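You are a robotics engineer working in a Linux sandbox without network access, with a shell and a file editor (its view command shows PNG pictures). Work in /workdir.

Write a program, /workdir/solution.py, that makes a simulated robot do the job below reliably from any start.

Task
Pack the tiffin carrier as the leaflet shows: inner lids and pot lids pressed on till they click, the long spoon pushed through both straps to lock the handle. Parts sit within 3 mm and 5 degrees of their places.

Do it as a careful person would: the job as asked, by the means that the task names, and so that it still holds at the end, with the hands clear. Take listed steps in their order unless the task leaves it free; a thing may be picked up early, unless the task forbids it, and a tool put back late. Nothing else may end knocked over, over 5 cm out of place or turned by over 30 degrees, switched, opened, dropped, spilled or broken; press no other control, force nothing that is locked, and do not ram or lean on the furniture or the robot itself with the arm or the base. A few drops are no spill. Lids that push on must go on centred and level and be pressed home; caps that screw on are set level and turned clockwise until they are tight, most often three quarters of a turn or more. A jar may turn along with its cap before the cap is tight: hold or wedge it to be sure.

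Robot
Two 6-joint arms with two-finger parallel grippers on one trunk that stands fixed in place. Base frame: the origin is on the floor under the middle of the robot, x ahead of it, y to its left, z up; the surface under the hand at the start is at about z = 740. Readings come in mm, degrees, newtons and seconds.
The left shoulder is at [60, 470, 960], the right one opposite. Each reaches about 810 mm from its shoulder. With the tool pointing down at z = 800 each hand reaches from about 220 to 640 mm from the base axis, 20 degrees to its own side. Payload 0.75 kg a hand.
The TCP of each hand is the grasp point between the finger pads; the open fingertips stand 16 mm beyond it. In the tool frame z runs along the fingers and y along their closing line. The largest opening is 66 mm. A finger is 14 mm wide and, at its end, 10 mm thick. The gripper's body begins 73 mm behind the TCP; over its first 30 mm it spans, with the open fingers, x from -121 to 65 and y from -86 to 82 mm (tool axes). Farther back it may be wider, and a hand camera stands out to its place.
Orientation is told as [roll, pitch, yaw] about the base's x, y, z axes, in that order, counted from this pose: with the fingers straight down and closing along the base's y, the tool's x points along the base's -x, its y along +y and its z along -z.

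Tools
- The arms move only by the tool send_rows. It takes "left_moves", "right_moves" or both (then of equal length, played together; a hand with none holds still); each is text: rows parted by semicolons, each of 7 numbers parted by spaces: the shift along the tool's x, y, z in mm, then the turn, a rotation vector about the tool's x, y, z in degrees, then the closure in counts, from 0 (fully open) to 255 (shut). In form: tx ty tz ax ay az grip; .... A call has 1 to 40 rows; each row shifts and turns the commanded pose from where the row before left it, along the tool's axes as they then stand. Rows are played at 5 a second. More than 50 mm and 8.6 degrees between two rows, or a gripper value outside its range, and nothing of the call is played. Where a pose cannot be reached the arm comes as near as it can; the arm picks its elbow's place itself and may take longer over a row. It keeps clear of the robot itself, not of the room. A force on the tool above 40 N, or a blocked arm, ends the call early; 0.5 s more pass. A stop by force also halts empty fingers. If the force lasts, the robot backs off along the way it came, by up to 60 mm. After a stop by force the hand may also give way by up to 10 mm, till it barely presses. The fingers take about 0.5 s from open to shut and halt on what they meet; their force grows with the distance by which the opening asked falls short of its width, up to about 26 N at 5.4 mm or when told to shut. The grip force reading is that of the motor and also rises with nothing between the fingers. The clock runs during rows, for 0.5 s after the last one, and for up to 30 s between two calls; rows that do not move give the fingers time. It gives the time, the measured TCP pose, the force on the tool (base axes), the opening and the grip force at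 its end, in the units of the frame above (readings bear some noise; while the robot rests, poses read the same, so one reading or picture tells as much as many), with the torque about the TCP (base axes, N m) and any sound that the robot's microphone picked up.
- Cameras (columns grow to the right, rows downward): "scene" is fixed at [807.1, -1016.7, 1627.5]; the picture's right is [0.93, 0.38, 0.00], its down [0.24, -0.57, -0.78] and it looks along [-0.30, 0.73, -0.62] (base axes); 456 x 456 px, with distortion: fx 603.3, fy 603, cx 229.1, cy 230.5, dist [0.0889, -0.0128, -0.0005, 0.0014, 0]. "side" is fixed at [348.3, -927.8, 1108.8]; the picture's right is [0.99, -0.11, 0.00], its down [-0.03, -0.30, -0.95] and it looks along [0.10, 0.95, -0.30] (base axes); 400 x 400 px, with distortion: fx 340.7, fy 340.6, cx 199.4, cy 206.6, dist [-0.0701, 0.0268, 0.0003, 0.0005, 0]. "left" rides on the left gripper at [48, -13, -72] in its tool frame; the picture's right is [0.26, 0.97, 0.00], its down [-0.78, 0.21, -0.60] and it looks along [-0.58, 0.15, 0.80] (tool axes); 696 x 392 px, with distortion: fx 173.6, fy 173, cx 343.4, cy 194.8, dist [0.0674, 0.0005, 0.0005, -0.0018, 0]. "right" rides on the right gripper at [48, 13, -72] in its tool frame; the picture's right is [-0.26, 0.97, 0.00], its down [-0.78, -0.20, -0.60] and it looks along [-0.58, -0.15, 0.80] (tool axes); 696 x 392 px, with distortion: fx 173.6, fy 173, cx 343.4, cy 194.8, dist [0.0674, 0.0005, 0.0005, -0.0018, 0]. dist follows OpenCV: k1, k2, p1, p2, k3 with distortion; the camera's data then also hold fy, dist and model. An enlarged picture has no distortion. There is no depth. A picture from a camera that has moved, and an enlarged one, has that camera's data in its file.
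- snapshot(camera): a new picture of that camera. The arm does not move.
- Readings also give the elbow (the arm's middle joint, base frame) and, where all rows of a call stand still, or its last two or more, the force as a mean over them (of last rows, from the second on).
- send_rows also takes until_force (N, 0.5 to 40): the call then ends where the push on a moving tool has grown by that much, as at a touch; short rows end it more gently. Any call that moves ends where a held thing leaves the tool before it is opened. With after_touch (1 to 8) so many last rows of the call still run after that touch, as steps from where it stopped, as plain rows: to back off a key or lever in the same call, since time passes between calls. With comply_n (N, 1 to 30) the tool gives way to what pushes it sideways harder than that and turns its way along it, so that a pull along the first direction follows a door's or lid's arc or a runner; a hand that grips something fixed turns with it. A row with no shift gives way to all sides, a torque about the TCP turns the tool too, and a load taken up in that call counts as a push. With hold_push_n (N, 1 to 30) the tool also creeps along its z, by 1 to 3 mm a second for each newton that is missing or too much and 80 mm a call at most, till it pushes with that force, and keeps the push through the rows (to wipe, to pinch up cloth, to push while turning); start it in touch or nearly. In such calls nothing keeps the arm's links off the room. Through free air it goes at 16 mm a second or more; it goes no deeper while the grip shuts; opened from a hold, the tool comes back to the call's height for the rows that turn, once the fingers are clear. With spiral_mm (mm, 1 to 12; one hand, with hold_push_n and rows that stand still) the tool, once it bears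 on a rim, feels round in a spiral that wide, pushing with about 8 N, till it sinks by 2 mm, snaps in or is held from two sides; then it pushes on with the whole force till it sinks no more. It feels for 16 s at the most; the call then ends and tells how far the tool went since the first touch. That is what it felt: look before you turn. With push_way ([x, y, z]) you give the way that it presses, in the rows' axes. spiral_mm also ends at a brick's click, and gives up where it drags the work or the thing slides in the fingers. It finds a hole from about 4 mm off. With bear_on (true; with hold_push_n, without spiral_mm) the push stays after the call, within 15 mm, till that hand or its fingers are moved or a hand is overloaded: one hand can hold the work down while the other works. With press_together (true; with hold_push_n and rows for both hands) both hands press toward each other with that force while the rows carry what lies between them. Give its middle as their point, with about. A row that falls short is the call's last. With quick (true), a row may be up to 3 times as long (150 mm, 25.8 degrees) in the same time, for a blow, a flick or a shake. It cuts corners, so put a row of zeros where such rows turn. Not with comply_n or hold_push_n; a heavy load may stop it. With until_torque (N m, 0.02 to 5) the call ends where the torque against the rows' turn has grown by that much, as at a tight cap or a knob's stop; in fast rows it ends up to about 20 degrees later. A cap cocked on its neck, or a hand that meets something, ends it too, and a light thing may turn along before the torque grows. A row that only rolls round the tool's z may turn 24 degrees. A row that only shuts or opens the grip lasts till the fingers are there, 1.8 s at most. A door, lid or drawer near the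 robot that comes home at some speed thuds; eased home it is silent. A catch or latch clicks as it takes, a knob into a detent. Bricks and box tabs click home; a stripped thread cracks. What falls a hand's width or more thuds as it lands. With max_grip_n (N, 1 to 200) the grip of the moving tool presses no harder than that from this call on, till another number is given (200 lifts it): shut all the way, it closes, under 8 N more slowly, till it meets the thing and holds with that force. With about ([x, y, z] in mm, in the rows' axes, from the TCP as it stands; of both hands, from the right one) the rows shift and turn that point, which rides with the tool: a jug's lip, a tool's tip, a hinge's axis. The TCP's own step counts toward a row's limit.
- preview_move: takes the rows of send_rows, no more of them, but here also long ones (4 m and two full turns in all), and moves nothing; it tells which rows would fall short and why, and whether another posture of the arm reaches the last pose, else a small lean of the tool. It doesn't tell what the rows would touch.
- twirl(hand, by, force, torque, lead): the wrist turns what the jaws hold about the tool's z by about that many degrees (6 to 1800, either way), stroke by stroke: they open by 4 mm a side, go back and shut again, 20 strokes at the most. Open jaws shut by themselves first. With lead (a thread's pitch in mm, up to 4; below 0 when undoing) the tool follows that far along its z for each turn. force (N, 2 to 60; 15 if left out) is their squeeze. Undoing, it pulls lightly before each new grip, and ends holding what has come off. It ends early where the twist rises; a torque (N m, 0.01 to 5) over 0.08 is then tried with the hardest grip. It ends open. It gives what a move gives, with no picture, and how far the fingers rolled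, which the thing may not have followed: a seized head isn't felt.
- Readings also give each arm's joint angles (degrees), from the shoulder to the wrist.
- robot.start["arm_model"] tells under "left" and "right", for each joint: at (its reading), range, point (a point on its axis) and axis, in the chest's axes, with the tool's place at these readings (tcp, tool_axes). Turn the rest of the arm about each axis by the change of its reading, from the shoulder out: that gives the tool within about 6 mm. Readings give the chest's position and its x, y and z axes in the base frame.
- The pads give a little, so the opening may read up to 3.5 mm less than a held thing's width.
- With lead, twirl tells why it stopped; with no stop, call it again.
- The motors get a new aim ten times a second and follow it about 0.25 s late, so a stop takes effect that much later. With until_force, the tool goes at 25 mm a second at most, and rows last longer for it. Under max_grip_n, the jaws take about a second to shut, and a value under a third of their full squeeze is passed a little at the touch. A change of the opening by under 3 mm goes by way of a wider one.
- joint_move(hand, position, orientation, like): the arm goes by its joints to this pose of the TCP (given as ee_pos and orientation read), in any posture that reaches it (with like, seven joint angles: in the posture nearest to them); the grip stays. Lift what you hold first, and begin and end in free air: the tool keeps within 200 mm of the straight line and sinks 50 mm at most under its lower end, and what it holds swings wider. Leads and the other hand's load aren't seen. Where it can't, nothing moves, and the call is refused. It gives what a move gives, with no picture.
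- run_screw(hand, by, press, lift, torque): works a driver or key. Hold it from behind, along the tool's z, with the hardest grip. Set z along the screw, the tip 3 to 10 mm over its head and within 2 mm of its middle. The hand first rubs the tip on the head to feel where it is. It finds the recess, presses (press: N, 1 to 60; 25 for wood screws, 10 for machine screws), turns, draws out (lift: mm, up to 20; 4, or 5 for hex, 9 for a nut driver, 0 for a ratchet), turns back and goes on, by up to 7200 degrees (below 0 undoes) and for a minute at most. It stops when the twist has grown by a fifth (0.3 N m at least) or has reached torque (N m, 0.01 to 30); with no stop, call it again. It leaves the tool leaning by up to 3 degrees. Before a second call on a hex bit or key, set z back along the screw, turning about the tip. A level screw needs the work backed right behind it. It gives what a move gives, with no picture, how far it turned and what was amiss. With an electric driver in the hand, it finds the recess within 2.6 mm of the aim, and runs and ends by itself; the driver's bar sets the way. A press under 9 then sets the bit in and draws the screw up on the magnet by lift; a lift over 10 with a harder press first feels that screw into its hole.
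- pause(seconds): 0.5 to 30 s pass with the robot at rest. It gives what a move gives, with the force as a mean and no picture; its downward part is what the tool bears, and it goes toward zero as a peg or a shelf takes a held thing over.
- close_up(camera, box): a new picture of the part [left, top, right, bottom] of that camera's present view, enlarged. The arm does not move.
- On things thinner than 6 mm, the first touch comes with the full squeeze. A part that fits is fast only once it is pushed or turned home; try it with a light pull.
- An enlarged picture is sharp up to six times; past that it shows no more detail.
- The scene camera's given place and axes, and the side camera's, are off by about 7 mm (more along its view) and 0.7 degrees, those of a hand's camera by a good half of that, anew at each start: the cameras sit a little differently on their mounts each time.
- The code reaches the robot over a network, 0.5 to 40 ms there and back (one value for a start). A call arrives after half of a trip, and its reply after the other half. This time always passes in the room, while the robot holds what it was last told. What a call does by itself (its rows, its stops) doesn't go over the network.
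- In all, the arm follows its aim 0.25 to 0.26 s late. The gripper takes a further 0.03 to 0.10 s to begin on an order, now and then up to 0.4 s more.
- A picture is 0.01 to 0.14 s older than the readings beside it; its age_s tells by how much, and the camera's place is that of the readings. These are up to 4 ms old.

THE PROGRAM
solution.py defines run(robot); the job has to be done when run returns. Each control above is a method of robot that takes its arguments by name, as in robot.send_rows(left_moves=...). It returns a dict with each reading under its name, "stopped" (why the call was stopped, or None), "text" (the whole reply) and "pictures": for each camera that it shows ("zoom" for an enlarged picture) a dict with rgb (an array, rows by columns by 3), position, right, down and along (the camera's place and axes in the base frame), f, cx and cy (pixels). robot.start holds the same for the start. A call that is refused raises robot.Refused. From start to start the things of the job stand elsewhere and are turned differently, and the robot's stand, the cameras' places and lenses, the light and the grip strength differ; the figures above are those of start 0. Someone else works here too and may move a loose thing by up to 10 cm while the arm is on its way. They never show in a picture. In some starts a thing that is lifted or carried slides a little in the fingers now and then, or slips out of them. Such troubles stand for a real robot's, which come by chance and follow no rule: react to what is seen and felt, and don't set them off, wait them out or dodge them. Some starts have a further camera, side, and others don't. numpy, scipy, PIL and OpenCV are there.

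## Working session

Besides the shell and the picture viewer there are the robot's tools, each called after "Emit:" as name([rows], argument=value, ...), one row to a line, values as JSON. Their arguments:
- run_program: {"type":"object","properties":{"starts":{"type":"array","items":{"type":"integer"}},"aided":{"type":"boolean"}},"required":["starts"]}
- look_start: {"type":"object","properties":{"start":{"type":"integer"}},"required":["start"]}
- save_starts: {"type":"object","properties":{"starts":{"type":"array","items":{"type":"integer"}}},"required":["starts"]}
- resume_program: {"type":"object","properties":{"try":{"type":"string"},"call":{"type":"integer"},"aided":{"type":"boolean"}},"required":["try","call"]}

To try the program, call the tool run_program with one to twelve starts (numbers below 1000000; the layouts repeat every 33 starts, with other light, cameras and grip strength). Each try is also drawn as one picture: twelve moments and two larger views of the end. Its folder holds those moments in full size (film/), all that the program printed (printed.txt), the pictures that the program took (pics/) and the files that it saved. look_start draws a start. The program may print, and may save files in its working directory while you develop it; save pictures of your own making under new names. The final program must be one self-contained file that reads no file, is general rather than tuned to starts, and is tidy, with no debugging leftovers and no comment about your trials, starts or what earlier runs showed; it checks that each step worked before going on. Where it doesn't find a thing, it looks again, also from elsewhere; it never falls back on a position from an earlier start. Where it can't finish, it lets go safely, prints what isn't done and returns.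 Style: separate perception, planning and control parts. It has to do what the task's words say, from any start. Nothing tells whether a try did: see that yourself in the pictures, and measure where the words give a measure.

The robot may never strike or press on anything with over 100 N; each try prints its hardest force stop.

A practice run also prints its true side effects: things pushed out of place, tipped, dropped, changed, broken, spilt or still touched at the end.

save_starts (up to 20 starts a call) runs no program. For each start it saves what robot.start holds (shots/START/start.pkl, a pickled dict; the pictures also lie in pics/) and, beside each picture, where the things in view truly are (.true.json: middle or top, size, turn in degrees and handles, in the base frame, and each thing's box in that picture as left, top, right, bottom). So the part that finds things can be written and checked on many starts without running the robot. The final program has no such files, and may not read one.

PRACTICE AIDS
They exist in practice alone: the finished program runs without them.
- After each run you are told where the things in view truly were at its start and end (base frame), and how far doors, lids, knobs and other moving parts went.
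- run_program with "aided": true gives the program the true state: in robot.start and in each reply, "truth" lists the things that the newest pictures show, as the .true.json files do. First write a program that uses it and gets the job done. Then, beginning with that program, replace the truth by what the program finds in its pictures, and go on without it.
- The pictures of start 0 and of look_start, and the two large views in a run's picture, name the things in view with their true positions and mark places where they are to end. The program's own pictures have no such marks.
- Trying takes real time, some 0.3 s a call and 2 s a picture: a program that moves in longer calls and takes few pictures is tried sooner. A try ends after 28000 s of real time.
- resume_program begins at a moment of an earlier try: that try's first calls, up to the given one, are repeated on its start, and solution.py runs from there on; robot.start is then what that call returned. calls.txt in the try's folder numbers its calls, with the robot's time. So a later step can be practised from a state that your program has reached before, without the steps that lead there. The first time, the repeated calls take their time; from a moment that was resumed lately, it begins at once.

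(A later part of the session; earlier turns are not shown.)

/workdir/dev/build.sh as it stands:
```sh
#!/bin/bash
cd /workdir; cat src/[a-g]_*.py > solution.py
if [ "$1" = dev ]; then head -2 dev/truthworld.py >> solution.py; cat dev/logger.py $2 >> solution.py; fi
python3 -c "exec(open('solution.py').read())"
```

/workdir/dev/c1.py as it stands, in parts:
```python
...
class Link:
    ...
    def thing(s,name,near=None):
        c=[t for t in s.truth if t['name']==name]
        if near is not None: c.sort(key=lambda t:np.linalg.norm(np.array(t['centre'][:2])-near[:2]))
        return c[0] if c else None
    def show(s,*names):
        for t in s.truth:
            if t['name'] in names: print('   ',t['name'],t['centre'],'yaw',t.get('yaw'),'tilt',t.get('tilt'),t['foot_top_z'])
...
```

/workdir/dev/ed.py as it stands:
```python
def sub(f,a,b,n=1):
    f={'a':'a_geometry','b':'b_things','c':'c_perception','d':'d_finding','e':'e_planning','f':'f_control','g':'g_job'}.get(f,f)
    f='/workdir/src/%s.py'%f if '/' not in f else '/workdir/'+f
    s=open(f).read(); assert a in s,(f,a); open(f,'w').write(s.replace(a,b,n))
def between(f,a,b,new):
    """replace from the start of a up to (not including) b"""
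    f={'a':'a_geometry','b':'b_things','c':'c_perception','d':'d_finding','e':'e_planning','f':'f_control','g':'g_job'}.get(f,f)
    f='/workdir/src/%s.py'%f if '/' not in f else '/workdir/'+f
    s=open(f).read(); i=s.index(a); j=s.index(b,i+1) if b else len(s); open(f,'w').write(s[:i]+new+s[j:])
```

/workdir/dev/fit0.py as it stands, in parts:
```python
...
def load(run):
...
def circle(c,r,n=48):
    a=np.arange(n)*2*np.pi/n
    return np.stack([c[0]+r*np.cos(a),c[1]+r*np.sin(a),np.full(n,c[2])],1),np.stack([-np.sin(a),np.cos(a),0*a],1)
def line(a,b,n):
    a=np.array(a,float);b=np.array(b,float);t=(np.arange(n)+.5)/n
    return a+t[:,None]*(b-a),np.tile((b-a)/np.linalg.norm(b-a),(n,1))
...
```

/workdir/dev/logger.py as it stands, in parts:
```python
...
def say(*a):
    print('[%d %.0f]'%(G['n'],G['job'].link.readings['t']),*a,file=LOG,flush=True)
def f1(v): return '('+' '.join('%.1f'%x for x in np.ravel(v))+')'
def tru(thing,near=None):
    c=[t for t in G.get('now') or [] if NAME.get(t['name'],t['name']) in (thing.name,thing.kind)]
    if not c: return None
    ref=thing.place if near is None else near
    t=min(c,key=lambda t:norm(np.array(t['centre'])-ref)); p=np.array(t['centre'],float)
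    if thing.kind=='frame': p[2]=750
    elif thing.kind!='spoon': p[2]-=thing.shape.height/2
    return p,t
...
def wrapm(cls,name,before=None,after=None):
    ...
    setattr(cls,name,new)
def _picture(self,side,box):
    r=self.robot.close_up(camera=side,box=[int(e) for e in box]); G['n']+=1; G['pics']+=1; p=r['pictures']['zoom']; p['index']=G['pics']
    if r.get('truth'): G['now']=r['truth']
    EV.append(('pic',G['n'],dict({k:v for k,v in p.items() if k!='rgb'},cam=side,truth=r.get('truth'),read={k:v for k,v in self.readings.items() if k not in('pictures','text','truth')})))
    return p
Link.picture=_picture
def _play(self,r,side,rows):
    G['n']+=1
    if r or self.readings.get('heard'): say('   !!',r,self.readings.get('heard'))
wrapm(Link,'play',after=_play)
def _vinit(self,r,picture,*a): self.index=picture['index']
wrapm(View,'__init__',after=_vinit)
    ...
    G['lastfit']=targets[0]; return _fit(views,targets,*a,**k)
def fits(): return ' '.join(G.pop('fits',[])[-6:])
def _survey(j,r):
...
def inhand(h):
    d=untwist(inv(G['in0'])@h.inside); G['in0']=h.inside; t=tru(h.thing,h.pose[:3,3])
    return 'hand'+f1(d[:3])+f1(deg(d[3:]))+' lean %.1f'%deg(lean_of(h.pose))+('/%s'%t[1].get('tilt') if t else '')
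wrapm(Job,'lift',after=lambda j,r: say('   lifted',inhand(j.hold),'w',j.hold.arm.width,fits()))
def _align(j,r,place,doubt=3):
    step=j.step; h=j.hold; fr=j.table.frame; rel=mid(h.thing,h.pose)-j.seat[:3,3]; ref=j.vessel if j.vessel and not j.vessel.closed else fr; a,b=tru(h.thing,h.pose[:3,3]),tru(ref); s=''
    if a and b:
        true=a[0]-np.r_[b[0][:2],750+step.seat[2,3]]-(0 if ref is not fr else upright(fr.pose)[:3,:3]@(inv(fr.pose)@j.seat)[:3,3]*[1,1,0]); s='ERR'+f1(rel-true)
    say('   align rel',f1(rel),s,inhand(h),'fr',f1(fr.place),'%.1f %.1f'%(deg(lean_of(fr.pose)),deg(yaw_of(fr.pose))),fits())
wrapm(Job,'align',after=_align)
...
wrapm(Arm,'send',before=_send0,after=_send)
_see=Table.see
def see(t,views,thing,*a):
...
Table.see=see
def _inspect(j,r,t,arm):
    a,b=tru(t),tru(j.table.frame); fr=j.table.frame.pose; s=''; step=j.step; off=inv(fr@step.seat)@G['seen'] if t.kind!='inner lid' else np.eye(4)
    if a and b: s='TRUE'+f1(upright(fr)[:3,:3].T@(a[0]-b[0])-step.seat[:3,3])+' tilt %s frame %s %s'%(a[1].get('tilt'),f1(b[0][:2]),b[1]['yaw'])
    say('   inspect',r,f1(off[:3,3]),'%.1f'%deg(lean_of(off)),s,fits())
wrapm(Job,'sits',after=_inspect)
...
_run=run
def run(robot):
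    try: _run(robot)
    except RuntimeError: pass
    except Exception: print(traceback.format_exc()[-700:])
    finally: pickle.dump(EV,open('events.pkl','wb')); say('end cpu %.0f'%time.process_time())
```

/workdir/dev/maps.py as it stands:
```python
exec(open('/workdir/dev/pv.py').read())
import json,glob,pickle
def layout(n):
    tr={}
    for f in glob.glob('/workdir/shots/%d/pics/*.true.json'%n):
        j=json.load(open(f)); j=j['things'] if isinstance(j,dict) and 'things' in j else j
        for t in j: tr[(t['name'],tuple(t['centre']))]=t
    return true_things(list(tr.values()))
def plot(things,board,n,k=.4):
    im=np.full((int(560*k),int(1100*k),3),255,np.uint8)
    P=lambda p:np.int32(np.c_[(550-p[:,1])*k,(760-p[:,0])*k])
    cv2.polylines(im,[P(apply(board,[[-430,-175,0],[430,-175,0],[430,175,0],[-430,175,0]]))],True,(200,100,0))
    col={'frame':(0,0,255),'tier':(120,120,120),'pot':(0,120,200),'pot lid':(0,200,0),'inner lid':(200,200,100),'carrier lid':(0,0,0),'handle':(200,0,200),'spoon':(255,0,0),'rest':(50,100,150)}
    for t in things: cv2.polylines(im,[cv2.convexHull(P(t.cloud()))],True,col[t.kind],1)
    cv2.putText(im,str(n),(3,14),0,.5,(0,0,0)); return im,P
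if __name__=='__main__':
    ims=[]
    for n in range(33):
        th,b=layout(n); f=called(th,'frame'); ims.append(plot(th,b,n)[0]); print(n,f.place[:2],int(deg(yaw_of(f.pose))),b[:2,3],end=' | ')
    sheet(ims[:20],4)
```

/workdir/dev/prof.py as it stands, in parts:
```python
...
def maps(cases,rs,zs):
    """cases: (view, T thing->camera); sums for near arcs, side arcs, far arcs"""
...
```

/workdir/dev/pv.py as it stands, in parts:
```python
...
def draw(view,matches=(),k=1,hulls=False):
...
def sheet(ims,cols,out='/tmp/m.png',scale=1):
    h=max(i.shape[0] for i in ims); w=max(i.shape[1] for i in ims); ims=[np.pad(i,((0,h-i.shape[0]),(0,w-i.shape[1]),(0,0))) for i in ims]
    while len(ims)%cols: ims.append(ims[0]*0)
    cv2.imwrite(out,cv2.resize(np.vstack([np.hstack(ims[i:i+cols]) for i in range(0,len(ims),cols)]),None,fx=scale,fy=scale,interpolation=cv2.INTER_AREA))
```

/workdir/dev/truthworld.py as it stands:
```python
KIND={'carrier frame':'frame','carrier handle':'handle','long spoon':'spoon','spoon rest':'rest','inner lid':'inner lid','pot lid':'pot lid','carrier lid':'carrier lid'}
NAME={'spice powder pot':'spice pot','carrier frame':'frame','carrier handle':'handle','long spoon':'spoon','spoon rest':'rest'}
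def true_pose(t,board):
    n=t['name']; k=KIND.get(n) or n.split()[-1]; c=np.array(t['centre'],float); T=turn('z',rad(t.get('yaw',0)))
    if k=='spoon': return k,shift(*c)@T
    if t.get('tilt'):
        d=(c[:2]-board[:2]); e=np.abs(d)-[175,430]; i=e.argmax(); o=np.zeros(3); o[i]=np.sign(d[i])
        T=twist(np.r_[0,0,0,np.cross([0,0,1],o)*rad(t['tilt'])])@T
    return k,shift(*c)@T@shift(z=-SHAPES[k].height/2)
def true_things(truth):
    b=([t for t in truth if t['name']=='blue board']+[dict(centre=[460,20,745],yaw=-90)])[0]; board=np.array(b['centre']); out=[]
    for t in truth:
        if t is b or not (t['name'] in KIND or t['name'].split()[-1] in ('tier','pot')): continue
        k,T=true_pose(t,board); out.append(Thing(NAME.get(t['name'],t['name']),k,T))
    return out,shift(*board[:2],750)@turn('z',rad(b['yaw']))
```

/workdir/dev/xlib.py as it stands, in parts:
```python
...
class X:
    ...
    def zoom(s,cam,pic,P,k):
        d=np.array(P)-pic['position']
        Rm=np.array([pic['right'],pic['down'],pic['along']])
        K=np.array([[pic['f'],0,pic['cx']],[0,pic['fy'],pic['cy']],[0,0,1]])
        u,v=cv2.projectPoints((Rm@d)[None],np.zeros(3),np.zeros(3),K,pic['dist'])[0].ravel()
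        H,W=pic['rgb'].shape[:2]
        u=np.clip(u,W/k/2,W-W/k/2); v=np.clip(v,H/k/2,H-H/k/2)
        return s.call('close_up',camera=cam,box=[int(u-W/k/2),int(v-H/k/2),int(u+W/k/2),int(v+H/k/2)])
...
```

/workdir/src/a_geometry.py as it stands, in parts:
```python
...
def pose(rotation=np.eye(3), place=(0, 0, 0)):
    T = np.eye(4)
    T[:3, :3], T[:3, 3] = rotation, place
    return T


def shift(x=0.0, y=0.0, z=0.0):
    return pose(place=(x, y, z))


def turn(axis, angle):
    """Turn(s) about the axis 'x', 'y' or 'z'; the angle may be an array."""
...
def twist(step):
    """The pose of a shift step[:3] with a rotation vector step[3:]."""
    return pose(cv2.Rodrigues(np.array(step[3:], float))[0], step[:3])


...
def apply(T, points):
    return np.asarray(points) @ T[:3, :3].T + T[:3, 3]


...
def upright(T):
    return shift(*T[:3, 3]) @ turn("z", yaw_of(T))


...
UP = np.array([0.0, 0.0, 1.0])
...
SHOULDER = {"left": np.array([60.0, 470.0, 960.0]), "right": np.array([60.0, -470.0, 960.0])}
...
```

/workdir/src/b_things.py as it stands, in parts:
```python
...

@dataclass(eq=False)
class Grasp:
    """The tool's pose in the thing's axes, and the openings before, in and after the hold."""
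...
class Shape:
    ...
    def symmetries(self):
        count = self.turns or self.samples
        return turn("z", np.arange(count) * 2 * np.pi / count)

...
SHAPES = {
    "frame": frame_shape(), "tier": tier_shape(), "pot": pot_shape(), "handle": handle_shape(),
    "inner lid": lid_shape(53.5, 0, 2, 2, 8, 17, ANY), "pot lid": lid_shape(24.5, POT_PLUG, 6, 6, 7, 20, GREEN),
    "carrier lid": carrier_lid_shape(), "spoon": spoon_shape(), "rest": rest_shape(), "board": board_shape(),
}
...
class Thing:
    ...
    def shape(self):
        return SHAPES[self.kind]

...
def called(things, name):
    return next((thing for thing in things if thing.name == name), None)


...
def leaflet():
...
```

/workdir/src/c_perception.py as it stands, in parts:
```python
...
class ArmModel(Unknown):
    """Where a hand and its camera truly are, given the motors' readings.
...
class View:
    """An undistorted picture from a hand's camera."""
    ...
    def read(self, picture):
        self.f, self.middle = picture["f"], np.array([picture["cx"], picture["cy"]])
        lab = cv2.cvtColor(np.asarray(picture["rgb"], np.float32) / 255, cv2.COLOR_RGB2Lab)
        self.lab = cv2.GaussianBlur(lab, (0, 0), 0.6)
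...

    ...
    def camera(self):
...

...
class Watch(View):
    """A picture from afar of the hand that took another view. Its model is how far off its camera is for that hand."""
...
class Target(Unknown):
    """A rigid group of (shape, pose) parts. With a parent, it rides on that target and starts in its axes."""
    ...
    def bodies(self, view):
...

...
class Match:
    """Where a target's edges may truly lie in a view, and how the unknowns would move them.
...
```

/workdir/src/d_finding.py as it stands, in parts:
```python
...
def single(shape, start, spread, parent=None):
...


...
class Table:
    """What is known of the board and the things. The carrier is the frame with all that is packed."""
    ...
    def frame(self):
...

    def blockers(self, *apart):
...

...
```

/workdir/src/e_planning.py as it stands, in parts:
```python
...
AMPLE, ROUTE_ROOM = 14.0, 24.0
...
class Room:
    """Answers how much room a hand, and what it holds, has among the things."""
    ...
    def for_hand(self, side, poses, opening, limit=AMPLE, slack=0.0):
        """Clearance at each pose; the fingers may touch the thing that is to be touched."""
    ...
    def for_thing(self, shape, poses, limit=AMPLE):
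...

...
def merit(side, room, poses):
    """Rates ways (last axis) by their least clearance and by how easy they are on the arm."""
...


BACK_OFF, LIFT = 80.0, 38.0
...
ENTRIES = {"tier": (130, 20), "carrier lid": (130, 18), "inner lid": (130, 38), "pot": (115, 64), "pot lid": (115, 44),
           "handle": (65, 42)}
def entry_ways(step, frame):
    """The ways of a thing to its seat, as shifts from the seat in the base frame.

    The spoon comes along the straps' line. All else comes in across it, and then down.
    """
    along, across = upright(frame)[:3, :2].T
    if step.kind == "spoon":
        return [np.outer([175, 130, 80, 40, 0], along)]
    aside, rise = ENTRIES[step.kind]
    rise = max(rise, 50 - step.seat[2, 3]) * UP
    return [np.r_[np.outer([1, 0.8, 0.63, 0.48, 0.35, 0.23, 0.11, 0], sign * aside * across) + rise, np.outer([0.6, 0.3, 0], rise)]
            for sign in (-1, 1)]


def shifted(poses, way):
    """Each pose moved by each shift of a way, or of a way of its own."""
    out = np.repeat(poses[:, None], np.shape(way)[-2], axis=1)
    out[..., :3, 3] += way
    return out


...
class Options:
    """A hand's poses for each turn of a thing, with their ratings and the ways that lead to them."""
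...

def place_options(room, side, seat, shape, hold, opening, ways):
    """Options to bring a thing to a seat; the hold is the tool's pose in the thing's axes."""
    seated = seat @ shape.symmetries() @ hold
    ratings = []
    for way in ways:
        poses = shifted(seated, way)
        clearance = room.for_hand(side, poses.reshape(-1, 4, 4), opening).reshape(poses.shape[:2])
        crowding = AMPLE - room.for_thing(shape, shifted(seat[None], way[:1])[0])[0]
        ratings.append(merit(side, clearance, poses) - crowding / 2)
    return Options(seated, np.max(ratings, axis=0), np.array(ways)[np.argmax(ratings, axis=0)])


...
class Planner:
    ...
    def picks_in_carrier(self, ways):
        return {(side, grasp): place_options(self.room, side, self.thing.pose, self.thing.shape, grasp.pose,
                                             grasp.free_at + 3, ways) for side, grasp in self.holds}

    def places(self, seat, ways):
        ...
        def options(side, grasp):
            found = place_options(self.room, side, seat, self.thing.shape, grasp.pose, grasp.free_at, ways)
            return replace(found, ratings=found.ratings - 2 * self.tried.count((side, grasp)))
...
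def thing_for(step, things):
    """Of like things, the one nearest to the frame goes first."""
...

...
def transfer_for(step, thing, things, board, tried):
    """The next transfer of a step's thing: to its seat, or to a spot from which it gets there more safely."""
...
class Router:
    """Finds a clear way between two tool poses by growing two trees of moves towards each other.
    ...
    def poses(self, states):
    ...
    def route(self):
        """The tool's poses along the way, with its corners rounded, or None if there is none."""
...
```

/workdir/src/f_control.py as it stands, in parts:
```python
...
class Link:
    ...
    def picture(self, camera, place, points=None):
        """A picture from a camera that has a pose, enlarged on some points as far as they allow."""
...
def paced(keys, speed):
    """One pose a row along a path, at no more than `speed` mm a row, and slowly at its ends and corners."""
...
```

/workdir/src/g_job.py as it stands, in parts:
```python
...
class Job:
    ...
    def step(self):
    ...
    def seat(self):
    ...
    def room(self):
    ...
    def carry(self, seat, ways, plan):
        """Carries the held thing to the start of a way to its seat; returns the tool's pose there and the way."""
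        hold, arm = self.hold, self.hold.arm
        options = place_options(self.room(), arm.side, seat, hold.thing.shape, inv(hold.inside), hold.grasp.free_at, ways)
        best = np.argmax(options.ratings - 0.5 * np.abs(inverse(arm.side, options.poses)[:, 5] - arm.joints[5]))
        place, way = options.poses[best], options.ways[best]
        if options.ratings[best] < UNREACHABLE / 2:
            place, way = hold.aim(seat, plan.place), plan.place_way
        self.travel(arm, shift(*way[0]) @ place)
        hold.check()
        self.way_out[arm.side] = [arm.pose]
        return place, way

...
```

```bash
cd /workdir; cat > /tmp/e2.py <<'E'
exec(open('/workdir/dev/ed.py').read())
L='dev/logger.py'
between(L,'def _picture','def _play','''class Spy:
    def __init__(s,robot): s.robot=robot; s.start=robot.start; s.Refused=robot.Refused
    def send_rows(s,**k): return s.robot.send_rows(**k)
    def close_up(s,camera,box):
        r=s.robot.close_up(camera=camera,box=box); G['n']+=1; G['pics']+=1; p=r['pictures']['zoom']; p['index']=G['pics']
        G['now']=(G.get('now') or [])*G.get('fresh',0)+(r.get('truth') or []); G['fresh']=1
        EV.append(('pic',G['n'],dict({k:v for k,v in p.items() if k!='rgb'},cam=camera,truth=r.get('truth'))))
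        return r
''')
sub(L,"    G['n']+=1\n    if r or","    G['n']+=1; G['fresh']=0\n    if r or")
between(L,'def _vinit','def fits()','''def _vinit(self,r,picture,*a,**k): self.index=picture['index']
wrapm(View,'read',after=_vinit)
NM={id(v):k for k,v in SHAPES.items()}
def vrec(v): return dict(index=v.index,camera=v.camera()) if isinstance(v,Watch) else dict(index=v.index,opening=v.opening,error=v.model.error.copy(),told=v.model.told_mount)
def state(t): return [(x.name,x.kind,x.pose.copy(),x.packed,x.closed) for x in t.things]
def tag(t): return '%s%d/%d'%('' if t.found else 'FAIL',t.seen,100*t.agreement)
_follow=follow
def follow(views,parts,start,spread,others,pivot):
    t=_follow(views,parts,start,spread,others,pivot); T=t.pose() if t.found else None
    EV.append(('follow',G['n'],dict(views=[vrec(v) for v in views],parts=[(NM[id(s)],p) for s,p in parts],start=start,spread=spread,pivot=pivot,out=T,others=[([(NM[id(s)],p) for s,p in o.parts],o.pose()) for o in others],step=G['job'].steps[0].name)))
    G.setdefault('fits',[]).append(tag(t)); return t
_all=Table.see_all_round
def see_all_round(t,views,watches,thing,spread,pivot=None):
    e=dict(views=[vrec(v) for v in views+watches],before=state(t),board=t.board,thing=t.things.index(thing),spread=spread,pivot=pivot,step=G['job'].steps[0].name)
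    r=_all(t,views,watches,thing,spread,pivot); e['after']=state(t); EV.append(('round',G['n'],e)); G['fits'].append('='+tag(r)); G['seen']=thing.pose.copy(); return r
Table.see_all_round=see_all_round
wrapm(Table,'lines_up',after=lambda t,r,w,*a: G.setdefault('fits',[]).append('W%s%.0f'%('' if r else 'FAIL',norm(apply(twist(w.model.error),apply(inv(w.camera()),t.frame.place))-apply(inv(w.camera()),t.frame.place)))))
wrapm(Table,'take_stock',before=lambda t,views,step: EV.append(('stock',G['n'],dict(views=[vrec(v) for v in views],before=state(t),board=t.board,step=step.name))))
def _route(r,out):
    if out is None: EV.append(('noway',G['n'],dict(things=state(G['job'].table),board=r.room.board,side=r.side,ends=r.poses(r.ends),opening=r.opening,load=r.load and (NM[id(r.load[0])],r.load[1]),held=G['job'].hold and G['job'].table.things.index(G['job'].hold.thing)))); say('   no way',f1(r.end_rooms))
    elif r.load: say('     route',len(out),'high',int((np.array([(T@r.load[1])[2,3] for T in out])>820).sum()))
wrapm(Router,'route',after=_route)
''')
sub(L,"[])[-6:]","[])[-7:]")
sub(L,"def _align(j,r,place,doubt=3):","def _align(j,r,place,all_round=False):")
sub(L,"say('   align rel'","say('   align'+'*'*all_round")
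between(L,'_see=Table.see','def _inspect','')
sub(L,"if t.kind!='inner lid' else np.eye(4)","")
sub(L,"say('   inspect',r,","say('   inspect',r,'stack',' '.join('%.0f,%.0f'%tuple(upright(fr)[:2,:2].T@(tru(x)[0]-b[0])[:2]) for x in j.table.things if x.packed and x.kind=='tier' and b and tru(x)),'|',")
sub(L,"say('   lifted',inhand(j.hold),'w',j.hold.arm.width,fits())","say('   lifted',*((inhand(j.hold),'w',j.hold.arm.width) if r else ('SET BACK',)),fits())")
sub(L,"try: _run(robot)","try: _run(Spy(robot))")
E
python3 /tmp/e2.py; cat > dev/rep.py <<'E'
# replay of logged fits
exec(open('/workdir/dev/pv.py').read())
import pickle,glob,re
class Run:
    def __init__(s,name):
        s.name=name; s.d='/workdir/runs/'+name; s.ev=pickle.load(open(s.d+'/events.pkl','rb'))
        s.files=sorted(glob.glob(s.d+'/pics/*zoom.png'),key=lambda f:int(re.findall(r'(\d+)_zoom',f)[0]))
        s.pics={e['index']:e for k,n,e in s.ev if k=='pic'}
        for kind in('follow','round','stock','noway'): setattr(s,kind,[(n,e) for k,n,e in s.ev if k==kind])
    def views(s,recs):
        out=[]; models={}
        for d in recs:
            p=dict(s.pics[d['index']]); p['rgb']=cv2.imread(s.files[d['index']-1])[...,::-1]
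            if 'camera' in d: v=Watch(p,d['camera'],own)
            else:
                m=models.setdefault(p['cam'],ArmModel(p['cam'],d['told'])); m.error=d['error'].copy(); own=v=View(p,m,d['opening'])
            v.index=d['index']; v.truth=p['truth']; v.cam=p['cam']; out.append(v)
        return out
    def case(s,e):
        return s.views(e['views']),[(SHAPES[k],p) for k,p in e['parts']],[Target([(SHAPES[k],p) for k,p in ps],T,np.zeros(6)) for ps,T in e['others']]
def table_of(e,key='before'):
    t=Table(e['board']); t.things=[Thing(n,k,T.copy(),p,c) for n,k,T,p,c in e[key]]; return t
def shown(views,t,others):
    return [Match(v,t,[b for o in others for b in o.bodies(v)],[t],6) for v in views]
def drawn(views,table,which=lambda t:True):
    ms=[m for th in table.things if which(th) for m in shown(views,single(th.shape,th.pose,np.zeros(6)),table.blockers(th))]
    return [draw(v,ms) for v in views]
E
cat > dev/show.py <<'E'
# show.py run n[:k:view] ... : replay the k-th follow at call n and draw that view; 'n' alone draws the all-round fit at call n
exec(open('/workdir/dev/rep.py').read())
r=Run(sys.argv[1]); ims=[]
for a in sys.argv[2:]:
    if ':' not in a:
        e=[e for m,e in r.round if m==int(a)][0]; views=r.views(e['views']); t=table_of(e); th=t.things[e['thing']]
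        s=t.see_all_round(views[:2],views[2:],th,e['spread'],e['pivot']); print(a,th.name,s.seen,'%.2f'%s.agreement,(inv(t.frame.pose)@th.pose)[:3,3]); ims+=drawn(views,t,lambda x:x.packed or x is th)[1:]; continue
    n,k,vi=(list(map(int,a.split(':')))+[-1])[:3]; e=[e for m,e in r.follow if m==n][k]
    views,parts,others=r.case(e); t=follow(views,parts,e['start'],e['spread'],others,e['pivot']); m=shown(views,t,others)
    print(a,[k for k,_ in e['parts']],t.seen,'%.2f'%t.agreement,t.error[:3],deg(t.error[3:]),'doubt',t.doubt[:3],deg(t.doubt[3:])); ims.append(draw(views[vi],m))
sheet(ims,3 if ':' not in a else 2)
E
cat dev/plan2.py; dev/build.sh dev
```

```text
exec(open('/workdir/dev/pv.py').read())
def layout(n):
    tr={}
    for f in sorted(glob.glob('shots/%d/**/*.true.json'%n,recursive=True)):
        d=json.load(open(f)); d=d if isinstance(d,list) else d.get('things',d)
        for t in d: tr[(t['name'],tuple(t['centre']))]=t
    return true_things(list(tr.values()))
if __name__=='__main__':
  for n in eval(sys.argv[1]):
    things,B=layout(n); fr=called(things,'frame'); t0=time.time(); fr.packed=True
    if fr.pose[:3,0]@(SHOULDER['right']-fr.place)<0: fr.pose=fr.pose@turn('z',np.pi)
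    out=[]; steps=leaflet()
    for i,st in enumerate(steps):
      for k in range(4):
        th=thing_for(st,things)
        if not th: out.append('?'); things.append(Thing(st.name,st.kind,fr.pose@st.seat,True)); break
        t=clearing(things,B,steps[i:]) or transfer_for(st,th,things,B,[]); p=t.plan
        s='%s%.0f'%((p.side or '-')[0],p.rating)+('t%.0f'%deg(lean_of(p.pick@DOWN)) if p.side and lean_of(p.pick@DOWN)>.72 else '')
        if t.spot is not None: out.append('[%s%s>%d,%d]'%('' if t.thing is th else t.thing.name[:9]+' ',s,*t.spot[:2,3])); t.thing.pose=t.spot
        else: out.append(s); th.pose=fr.pose@st.seat; th.packed=True; break
    print(n,' '.join(out),'%.0fs'%(time.time()-t0),flush=True)
```

```bash
cd /workdir; cat > dev/routes.py <<'E'
exec(open('/workdir/dev/maps.py').read().split("if __name__")[0])
n=int(sys.argv[1]); things,B=layout(n); fr=called(things,'frame'); fr.packed=True; ims=[]
if fr.pose[:3,0]@(SHOULDER['right']-fr.place)<0: fr.pose=fr.pose@turn('z',np.pi)
for st in leaflet():
    th=thing_for(st,things); t=transfer_for(st,th,things,B,[]); p=t.plan; im,P=plot(things,B,n)
    if t.spot is None:
        t0=time.time(); inside=inv(p.pick)@th.pose; room=Room([x for x in things if x is not th],B)
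        out=Router(room,p.side,shift(z=LIFT-4)@p.pick,shift(*p.place_way[0])@p.place,p.grasp.width,(th.shape,inside)).route(); pts=(out@inside)[:,:3,3]
        for q,z in zip(P(pts),pts[:,2]-750): cv2.circle(im,tuple(map(int,q)),2,(0,160,0) if z<45 else (0,160,255) if z<90 else (0,0,255),-1)
        keys=paced([shift(z=LIFT-4)@p.pick,*out],24); z=(keys@inside)[:,2,3]-750
        print(st.name,p.side,'%.0f'%p.rating,'rows',len(keys),'high',(z>70).sum(),'%.1fs'%(time.time()-t0)); ims.append(im)
    th.pose=fr.pose@st.seat; th.packed=True
sheet(ims,4)
E
OMP_NUM_THREADS=1 python3 dev/routes.py 16
```

```text
rice tier right 31 rows 20 high 14 1.8s
dal tier left 24 rows 23 high 7 1.6s
dal tier's inner lid left 22 rows 14 high 11 1.3s
rasam tier left 32 rows 25 high 9 1.7s
rasam tier's inner lid left 27 rows 20 high 11 1.3s
empty tier right 30 rows 13 high 10 1.3s
cashew pot right 22 rows 23 high 18 0.9s
spice pot right 20 rows 22 high 10 0.9s
spice pot's lid right 26 rows 25 high 12 1.2s
carrier lid left 26 rows 26 high 24 3.5s
handle right 27 rows 41 high 27 2.2s
spoon right 29 rows 20 high 9 0.8s
```

View /tmp/m.png

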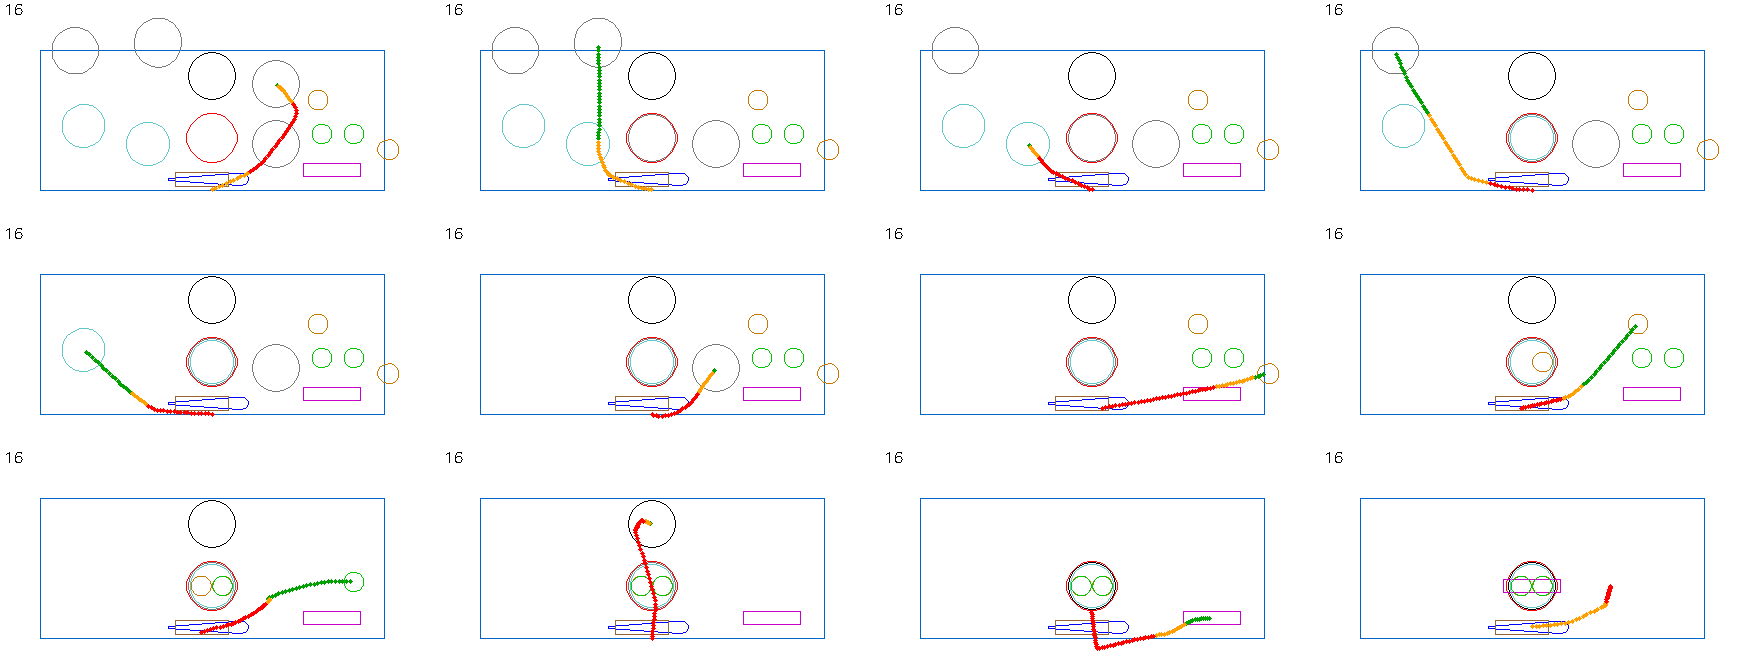

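```bash
cd /workdir; cat > /tmp/e3.py <<'E'
exec(open('/workdir/dev/ed.py').read())
between('e','''    The spoon comes along the straps' line. All''','def shifted','''    The spoon comes along the straps' line, the handle from any side, and all else across that line, and then down.
    """
    along, across = upright(frame)[:3, :2].T
    if step.kind == "spoon":
        return [np.outer([175, 130, 80, 40, 0], along)]
    aside, rise = ENTRIES[step.kind]
    rise = max(rise, 50 - step.seat[2, 3]) * UP
    sides = [across, -across] + [along, -along] * (step.kind == "handle")
    return [np.r_[np.outer([1, 0.8, 0.63, 0.48, 0.35, 0.23, 0.11, 0], aside * side) + rise, np.outer([0.6, 0.3, 0], rise)]
            for side in sides]


''')
between('e','def place_options','@dataclass\nclass Plan','''def place_options(room, side, seat, thing, hold, opening, ways):
    """Options to bring a thing to a seat, by a way that starts near it; the hold is the tool's pose in the thing's axes."""
    seated, starts = seat @ thing.shape.symmetries() @ hold, shifted(seat[None], [way[0] for way in ways])[0]
    distances = norm(starts[:, :3, 3] - thing.place, axis=1)
    drawbacks = (AMPLE - room.for_thing(thing.shape, starts)) / 2 + (distances - distances.min()) / 60
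    ratings = []
    for way, drawback in zip(ways, drawbacks):
        poses = shifted(seated, way)
        clearance = room.for_hand(side, poses.reshape(-1, 4, 4), opening).reshape(poses.shape[:2])
        ratings.append(merit(side, clearance, poses) - drawback)
    return Options(seated, np.max(ratings, axis=0), np.array(ways)[np.argmax(ratings, axis=0)])


''')
sub('e','self.thing.pose, self.thing.shape, grasp.pose,','self.thing.pose, self.thing, grasp.pose,')
sub('e','side, seat, self.thing.shape, grasp.pose','side, seat, self.thing, grasp.pose')
sub('g','seat, hold.thing.shape, inv(hold.inside)','seat, hold.thing, inv(hold.inside)')
E
python3 /tmp/e3.py; OMP_NUM_THREADS=1 python3 dev/routes.py 16 | tail -5; dev/build.sh dev
```

```text
spice pot right 19 rows 22 high 10 0.8s
spice pot's lid right 26 rows 25 high 12 1.3s
carrier lid left 24 rows 26 high 24 3.5s
handle right 27 rows 43 high 22 1.6s
spoon right 29 rows 20 high 9 0.8s
```

Emit:
run_program(starts=[0,4,10,16], aided=true)

```text
start 0: the program ran to its end; ended at 1110 s after 802 calls; force stops 0; side effects: none; picture: runs/025_start0/film.png
truly, at the start (base frame, mm): carrier frame middle [415.0, 20.0, 875.0], turned -90.0 degrees; rice tier middle [550.0, -140.0, 777.0], turned -90.0 degrees; dal tier middle [585.0, 168.0, 777.0], turned 100.0 degrees; rasam tier middle [633.0, 373.0, 777.0], turned 9.0 degrees; empty tier middle [400.0, -140.0, 777.0], turned -90.0 degrees; spice powder pot middle [515.0, -255.0, 762.0], turned -90.0 degrees; cashew pot middle [528.0, -404.0, 762.0], turned 162.0 degrees; carrier lid middle [570.0, 20.0, 764.0], turned -90.0 degrees; carrier handle middle [335.0, -280.0, 777.0], turned -90.0 degrees; long spoon middle [312.0, 28.0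, 768.0], turned -90.0 degrees; inner lid middle [400.0, 180.0, 758.0], turned -90.0 degrees; inner lid middle [430.0, 393.0, 758.0], turned -3.0 degrees; pot lid middle [377.0, -415.0, 758.0], turned -106.0 degrees; pot lid middle [425.0, -255.0, 760.0], turned -90.0 degrees; spoon rest middle [312.0, 45.0, 760.0], turned -90.0 degrees; blue board middle [460.0, 20.0, 745.0], turned -90.0 degrees
truly, at the end (base frame, mm): carrier frame middle [418.0, 4.0, 875.0], turned -93.0 degrees; rice tier middle [419.0, 3.0, 781.0], turned -62.0 degrees; dal tier middle [419.0, 2.0, 830.0], turned 76.0 degrees; rasam tier middle [419.0, 2.0, 879.0], turned -43.0 degrees; empty tier middle [418.0, 3.0, 928.0], turned -84.0 degrees; spice powder pot middle [422.0, 21.0, 918.0], turned -59.0 degrees; cashew pot middle [421.0, -27.0, 918.0], turned -132.0 degrees; carrier lid middle [418.0, 4.0, 964.0], turned -37.0 degrees; carrier handle middle [418.0, 4.0, 1005.0], turned 88.0 degrees; long spoon middle [418.0, -17.0, 983.0], turned -94.0 degrees; inner lid middle [419.0, 2.0, 843.0], turned -93.0 degrees; inner lid middle [419.0, 2.0, 892.0], turned -46.0 degrees; pot lid middle [422.0, 21.0, 937.0], turned 59.0 degrees; pot lid middle [421.0, -27.0, 937.0], turned -101.0 degrees; orange t-shirt middle [388.0, 612.0, 778.0]; blue plastic basin middle [495.0, 607.0, 765.0], turned -90.0 degrees
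handle: something has been moved
The carrier is packed.

start 4: the program ran to its end; ended at 1076 s after 753 calls; force stops 0; side effects: none; picture: runs/025_start4/film.png
truly, at the start (base frame, mm): carrier frame middle [465.0, 120.0, 875.0], turned -90.0 degrees; rice tier middle [600.0, -40.0, 777.0], turned -90.0 degrees; dal tier middle [668.0, 287.0, 777.0], turned -135.0 degrees; rasam tier middle [630.0, 453.0, 777.0], turned -96.0 degrees; empty tier middle [459.0, -20.0, 777.0], turned -96.0 degrees; spice powder pot middle [345.0, -44.0, 762.0], turned 86.0 degrees; cashew pot middle [553.0, -270.0, 762.0], turned -12.0 degrees; carrier lid middle [620.0, 120.0, 764.0], turned -90.0 degrees; carrier handle middle [385.0, -180.0, 777.0], turned -90.0 degrees; long spoon middle [362.0, 128.0, 768.0], turned -90.0 degrees; inner lid middle [450.0, 280.0, 758.0], turned -90.0 degrees; inner lid middle [479.0, 455.0, 758.0], turned -81.0 degrees; pot lid middle [466.0, -302.0, 760.0], turned 10.0 degrees; pot lid middle [475.0, -155.0, 760.0], turned -90.0 degrees; spoon rest middle [362.0, 145.0, 760.0], turned -90.0 degrees; blue board middle [510.0, 120.0, 745.0], turned -90.0 degrees
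truly, at the end (base frame, mm): carrier frame middle [465.0, 121.0, 875.0], turned -90.0 degrees; rice tier middle [465.0, 120.0, 781.0], turned -69.0 degrees; dal tier middle [465.0, 119.0, 830.0], turned -157.0 degrees; rasam tier middle [466.0, 119.0, 879.0], turned -136.0 degrees; empty tier middle [466.0, 120.0, 928.0], turned -98.0 degrees; spice powder pot middle [464.0, 147.0, 918.0], turned 105.0 degrees; cashew pot middle [465.0, 93.0, 918.0], turned 13.0 degrees; carrier lid middle [466.0, 120.0, 964.0], turned -29.0 degrees; carrier handle middle [465.0, 120.0, 1005.0], turned -91.0 degrees; long spoon middle [465.0, 98.0, 983.0], turned -91.0 degrees; inner lid middle [465.0, 119.0, 843.0], turned -109.0 degrees; inner lid middle [466.0, 119.0, 892.0], turned -121.0 degrees; pot lid middle [464.0, 147.0, 937.0], turned 109.0 degrees; pot lid middle [465.0, 93.0, 937.0], turned -69.0 degrees; spoon rest middle [362.0, 145.0, 760.0], turned -90.0 degrees; orange t-shirt middle [439.0, 712.0, 778.0]
The carrier is packed.

start 10: the program ran to its end; ended at 965 s after 715 calls; force stops 0; side effects: none; picture: runs/025_start10/film.png
truly, at the start (base frame, mm): carrier frame middle [465.0, -30.0, 875.0], turned -90.0 degrees; rice tier middle [616.0, -194.0, 777.0], turned -77.0 degrees; dal tier middle [590.0, 129.0, 777.0], turned 163.0 degrees; rasam tier middle [663.0, 293.0, 777.0], turned -5.0 degrees; empty tier middle [450.0, -190.0, 777.0], turned -90.0 degrees; spice powder pot middle [589.0, -307.0, 762.0], turned 173.0 degrees; cashew pot middle [560.0, -474.0, 758.0], turned -128.0 degrees; carrier lid middle [626.0, -37.0, 764.0], turned -169.0 degrees; carrier handle middle [338.0, -323.0, 777.0], turned 106.0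 degrees; long spoon middle [362.0, -22.0, 768.0], turned -90.0 degrees; inner lid middle [450.0, 130.0, 758.0], turned -90.0 degrees; inner lid middle [449.0, 319.0, 758.0], turned 55.0 degrees; pot lid middle [478.0, -399.0, 760.0], turned -160.0 degrees; pot lid middle [475.0, -305.0, 760.0], turned -90.0 degrees; spoon rest middle [362.0, -5.0, 760.0], turned -90.0 degrees; blue board middle [510.0, -30.0, 745.0], turned -90.0 degrees
truly, at the end (base frame, mm): carrier frame middle [466.0, -29.0, 875.0], turned -89.0 degrees; rice tier middle [466.0, -29.0, 781.0], turned -56.0 degrees; dal tier middle [465.0, -29.0, 830.0], turned -158.0 degrees; rasam tier middle [465.0, -28.0, 879.0], turned -44.0 degrees; empty tier middle [464.0, -28.0, 928.0], turned -79.0 degrees; spice powder pot middle [463.0, -3.0, 918.0], turned -176.0 degrees; cashew pot middle [467.0, -54.0, 918.0], turned -57.0 degrees; carrier lid middle [465.0, -29.0, 964.0], turned 140.0 degrees; carrier handle middle [466.0, -29.0, 1005.0], turned -90.0 degrees; long spoon middle [467.0, -50.0, 983.0], turned -89.0 degrees; inner lid middle [465.0, -29.0, 843.0], turned -89.0 degrees; inner lid middle [465.0, -28.0, 892.0], turned -7.0 degrees; pot lid middle [463.0, -3.0, 937.0], turned -159.0 degrees; pot lid middle [467.0, -54.0, 937.0], turned -55.0 degrees; orange t-shirt middle [439.0, 562.0, 778.0]; blue plastic basin middle [545.0, 557.0, 765.0], turned -90.0 degrees
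cashew pot's lid: stopped in row 11 (right hand): the held thing left the tool; the commanded pose is now the measured one
The carrier is packed.

start 16: the program ran to its end; ended at 1040 s after 718 calls; force stops 0; side effects: none; picture: runs/025_start16/film.png
truly, at the start (base frame, mm): carrier frame middle [415.0, 20.0, 875.0], turned -90.0 degrees; rice tier middle [550.0, -140.0, 777.0], turned -90.0 degrees; dal tier middle [653.0, 155.0, 775.0], turned 175.0 degrees; rasam tier middle [633.0, 362.0, 777.0], turned -25.0 degrees; empty tier middle [400.0, -140.0, 777.0], turned -90.0 degrees; spice powder pot middle [510.0, -245.0, 762.0], turned -162.0 degrees; cashew pot middle [386.0, -420.0, 759.0], turned -151.0 degrees; carrier lid middle [570.0, 20.0, 764.0], turned -90.0 degrees; carrier handle middle [335.0, -280.0, 777.0], turned -90.0 degrees; long spoon middle [312.0, 28.0, 768.0], turned -90.0 degrees; inner lid middle [400.0, 180.0, 758.0], turned -90.0 degrees; inner lid middle [445.0, 341.0, 758.0], turned -86.0 degrees; pot lid middle [425.0, -335.0, 760.0], turned -90.0 degrees; pot lid middle [425.0, -255.0, 760.0], turned -90.0 degrees; spoon rest middle [312.0, 45.0, 760.0], turned -90.0 degrees; blue board middle [460.0, 20.0, 745.0], turned -90.0 degrees
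truly, at the end (base frame, mm): carrier frame middle [414.0, 20.0, 875.0], turned -90.0 degrees; rice tier middle [414.0, 20.0, 781.0], turned -69.0 degrees; dal tier middle [413.0, 20.0, 830.0], turned -145.0 degrees; rasam tier middle [412.0, 19.0, 879.0], turned -75.0 degrees; empty tier middle [411.0, 19.0, 928.0], turned -79.0 degrees; spice powder pot middle [413.0, 46.0, 918.0], turned -132.0 degrees; cashew pot middle [414.0, -8.0, 918.0], turned -25.0 degrees; carrier lid middle [412.0, 19.0, 964.0], turned -102.0 degrees; carrier handle middle [413.0, 19.0, 1005.0], turned 90.0 degrees; long spoon middle [414.0, -5.0, 983.0], turned -89.0 degrees; inner lid middle [413.0, 20.0, 843.0], turned -101.0 degrees; inner lid middle [412.0, 19.0, 892.0], turned -126.0 degrees; pot lid middle [413.0, 46.0, 937.0], turned -100.0 degrees; pot lid middle [414.0, -8.0, 937.0], turned -109.0 degrees; orange t-shirt middle [389.0, 612.0, 778.0]; blue plastic basin middle [495.0, 607.0, 765.0], turned -90.0 degrees
carrier lid: the carrier is not where it was
The carrier is packed.
```

```bash
cd /workdir; for s in 0 16; do echo; grep -E "inspect|MISHAP|pick|SET" runs/025_start$s/log.txt | cut -c1-175 | sed 's/  */ /g'; done
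```

```text
[39 64] == pick rice tier right rating 29 tilt 8 heading 60>90 
[87 150] inspect True stack -1,-0 | (-1.0 0.7 0.1) 0.1 TRUE(-1.0 -0.0 0.0) tilt 0 frame (415.0 20.0) -90.0 131/95 W3 W2 564/85 =560/88
[87 150] == pick dal tier left rating 28 tilt 8 heading -70>-91 
[127 202] inspect True stack 0,-1 -1,-0 | (0.2 0.0 0.3) 0.2 TRUE(0.0 -1.0 0.0) tilt 0 frame (415.0 20.0) -90.0 137/91 WFAIL5 W1 341/80 =332/81
[127 202] == pick inner lid left rating 22 tilt 40 heading 0>-1 
[167 252] inspect True stack -1,-1 -1,-0 | (-0.7 -0.8 1.0) 0.1 TRUE(-1.0 -1.0 0.5) tilt 0 frame (415.0 20.0) -90.0 315/93 WFAIL5 W2 120/88 =120/89
[167 252] == pick rasam tier left rating 30 tilt 9 heading -40>-91 
[206 305] inspect True stack 0,-1 -1,-1 -1,-0 | (1.0 -0.0 1.1) 0.4 TRUE(0.0 -1.0 0.0) tilt 0 frame (415.0 20.0) -90.0 179/94 WFAIL3 W2 350/84 =350/90
[206 305] == pick inner lid left rating 26 tilt 9 heading -30>-71 
[246 359] inspect True stack 1,-1 0,-1 -1,-0 | (1.0 0.2 0.9) 0.2 TRUE(1.0 -1.0 0.5) tilt 0 frame (415.0 20.0) -90.0 353/90 WFAIL4 W1 125/94 =125/94
[246 359] == pick empty tier right rating 31 tilt 15 heading 80>89 
[291 415] inspect True stack 1,-1 0,-1 -1,-0 0,0 | (0.4 1.0 0.8) 0.3 TRUE(0.0 0.0 0.0) tilt 0 frame (415.0 20.0) -90.0 287/89 WFAIL5 W4 360/84 =289/88
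[291 415] == pick cashew pot right rating 21 tilt 22 heading -41>9 
[340 481] inspect True stack 1,-1 0,-1 -1,-0 1,-1 | (1.1 0.5 1.0) 0.6 TRUE(1.3 0.4 0.5) tilt 0 frame (415.0 20.0) -90.0 254/82 WFAIL8 W1 242/98 =242/98
[340 481] == pick spice pot right rating 20 tilt 31 heading 75>94 
[394 550] inspect True stack 0,0 -1,-1 -1,-0 1,-1 | (-1.3 -0.3 1.0) 0.4 TRUE(-0.3 -0.4 0.5) tilt 0 frame (415.0 20.0) -90.0 254/98 WFAIL3 W3 304/99 =305/99
[394 550] == pick pot lid right rating 28 tilt 0 heading -10>10 
[418 601] == pick pot lid left rating 29 tilt 30 heading -50>-71 
[460 657] inspect True stack 1,0 0,-1 -1,-0 1,-1 | (-0.5 0.3 0.6) 0.1 TRUE(0.3 0.4 0.0) tilt 0 frame (415.0 20.0) -90.0 248/89 WFAIL3 W2 93/96 =93/97
[460 657] == pick pot lid right rating 27 tilt 5 heading -99>69 
[525 740] inspect False stack 0,0 -1,-1 -1,-0 1,-1 | (2.3 -0.2 0.3) 0.3 TRUE(3.7 -0.4 0.0) tilt 0 frame (415.0 20.0) -90.0 185/97 WFAIL5 W3 131/100 =133/100
[525 740] == pick spice pot's lid right rating 22 tilt 30 heading 69>69 again
[534 755] inspect False stack 0,0 -1,-1 -1,-0 1,-1 | (2.8 0.1 0.5) 0.1 TRUE(3.7 -0.2 0.0) tilt 0 frame (415.0 20.0) -90.0 288/79 190/95 WFAIL7 W2 97/100 =98/100
[571 793] inspect True stack 0,0 -1,-1 -1,-0 0,-1 | (0.5 -0.2 0.4) 0.1 TRUE(0.7 -0.4 0.0) tilt 0 frame (415.0 20.0) -90.0 189/96 WFAIL4 W4 98/100 =98/100
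[571 793] == pick carrier lid left rating 24 tilt 40 heading -76>-19 
[611 852] inspect True stack 0,0 -1,-1 -1,-0 0,-1 | (-0.5 -1.3 0.7) 1.0 TRUE(-1.0 -2.0 0.0) tilt 0 frame (415.0 20.0) -90.0 116/88 WFAIL1 W4 267/80 =267/92
[611 852] == pick handle right rating 27 tilt 36 heading -79>101 
[616 868] MISHAP something has been moved 
[654 930] == pick handle right rating 27 tilt 33 heading -85>98 
[701 998] inspect True stack 0,0 -1,-1 -1,-0 0,-1 | (-0.0 0.5 -0.9) 0.3 TRUE(-1.0 1.0 0.0) tilt 0 frame (415.0 20.0) -90.0 137/91 W3 W4 730/66 =732/69
[701 998] == pick spoon right rating 18 tilt 41 heading 80>89 
[792 1090] inspect False stack 2,1 2,1 1,1 1,0 | (-1.9 -3.8 -0.5) 9.9 TRUE(-1.0 1.2 -3.0) tilt 11 frame (418.0 4.0) -93.0 736/66 W4 W1 358/72 =360/71
[792 1090] == pick spoon right rating 32 tilt 8 heading 88>87 again
[800 1102] inspect True stack 2,1 2,1 1,1 1,0 | (-1.3 -0.5 -2.7) 11.8 TRUE(-1.0 1.2 -3.0) tilt 11 frame (418.0 4.0) -93.0 473/69 698/69 W4 W1 223/81 =207/81

[39 64] == pick rice tier right rating 29 tilt 7 heading 70>90 
[92 154] inspect True stack -0,1 | (-0.5 0.8 0.3) 0.0 TRUE(-0.0 1.0 0.0) tilt 0 frame (414.0 20.0) -91.0 137/97 W2 W2 581/87 =579/92
[92 154] == pick dal tier left rating 20 tilt 32 heading -0>39 
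[137 213] inspect True stack 0,-1 -1,-0 | (-0.1 -0.7 1.4) 0.4 TRUE(0.0 -1.0 0.0) tilt 0 frame (414.0 20.0) -90.0 38/97 WFAIL10 W3 276/85 =276/86
[137 213] == pick inner lid left rating 23 tilt 30 heading -170>180 
[177 266] inspect True stack 0,-1 0,-1 | (-0.4 -1.1 0.6) 0.1 TRUE(0.0 -1.0 0.5) tilt 0 frame (414.0 20.0) -90.0 200/92 WFAIL11 W3 104/95 =103/97
[177 266] == pick rasam tier left rating 30 tilt 9 heading -40>-90 
[216 322] inspect True stack 1,-1 1,-1 0,-1 | (0.9 -0.1 1.5) 0.6 TRUE(1.0 -1.0 0.0) tilt 0 frame (414.0 20.0) -90.0 210/93 WFAIL6 W1 369/82 =369/83
[216 322] == pick inner lid left rating 27 tilt 9 heading -30>-70 
[256 375] inspect True stack 2,-1 1,-1 -0,-1 | (0.4 -1.2 1.0) 0.3 TRUE(2.0 -1.0 0.5) tilt 0 frame (414.0 20.0) -90.0 229/79 WFAIL15 W2 125/93 =125/92
[256 375] == pick empty tier right rating 31 tilt 15 heading 80>90 
[306 437] inspect True stack 1,-1 0,-1 0,-1 0,0 | (-0.0 -0.1 0.8) 0.3 TRUE(0.0 0.0 0.0) tilt 0 frame (414.0 20.0) -90.0 206/90 WFAIL2 W6 306/83 =299/86
[306 437] == pick cashew pot right rating 22 tilt 1 heading -91>10 
[345 493] inspect True stack 1,-2 -0,-1 -0,-1 1,-3 | (0.5 0.5 1.0) 0.3 TRUE(1.3 -0.6 0.5) tilt 0 frame (414.0 20.0) -90.0 274/79 WFAIL3 W3 289/95 =282/94
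[345 493] == pick spice pot right rating 20 tilt 30 heading 75>96 
[384 545] inspect True stack 1,-2 0,-1 0,-1 1,-3 | (0.1 -2.1 1.1) 0.4 TRUE(0.7 -2.0 0.5) tilt 0 frame (414.0 20.0) -90.0 242/99 WFAIL4 W4 320/98 =319/98
[384 545] == pick pot lid right rating 26 tilt 0 heading 0>20 
[408 593] == pick pot lid left rating 26 tilt 30 heading -30>-70 
[450 652] inspect True stack 1,-2 0,-1 0,-1 1,-3 | (-0.2 -0.3 0.5) 0.1 TRUE(1.3 0.1 0.0) tilt 0 frame (414.0 20.0) -90.0 212/91 WFAIL3 W2 96/100 =96/100
[450 652] == pick pot lid right rating 26 tilt 30 heading 80>70 
[493 709] inspect True stack 1,-2 -0,-1 0,0 1,-3 | (-0.3 -1.7 0.6) 0.1 TRUE(0.7 -2.0 0.0) tilt 0 frame (414.0 20.0) -90.0 201/98 WFAIL3 W4 101/100 =101/100
[493 709] == pick carrier lid left rating 25 tilt 30 heading -72>-18 
[513 759] MISHAP the carrier is not where it was 166/90 FAIL92/39
[559 840] == pick carrier lid left rating 29 tilt 23 heading -44>-74 
[601 908] inspect True stack 1,-2 0,-1 0,0 1,-3 | (0.9 -1.7 1.4) 0.1 TRUE(1.0 -2.0 0.0) tilt 0 frame (414.0 20.0) -90.0 97/85 W3 W6 424/67 =421/92
[601 908] == pick handle right rating 27 tilt 36 heading -79>101 
[642 965] inspect True stack 1,-2 0,-1 0,0 1,-3 | (1.4 -1.6 -0.5) 1.3 TRUE(1.0 -1.0 0.0) tilt 0 frame (414.0 20.0) -90.0 106/94 WFAIL3 W3 449/70 =433/70
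[642 965] == pick spoon right rating 19 tilt 40 heading 82>90 
[717 1034] inspect True stack 1,-2 0,-1 0,0 1,-3 | (0.7 -0.7 1.2) 9.0 TRUE(3.0 0.4 -3.0) tilt 11 frame (414.0 20.0) -90.0 688/78 WFAIL3 W3 234/76 =228/79
```

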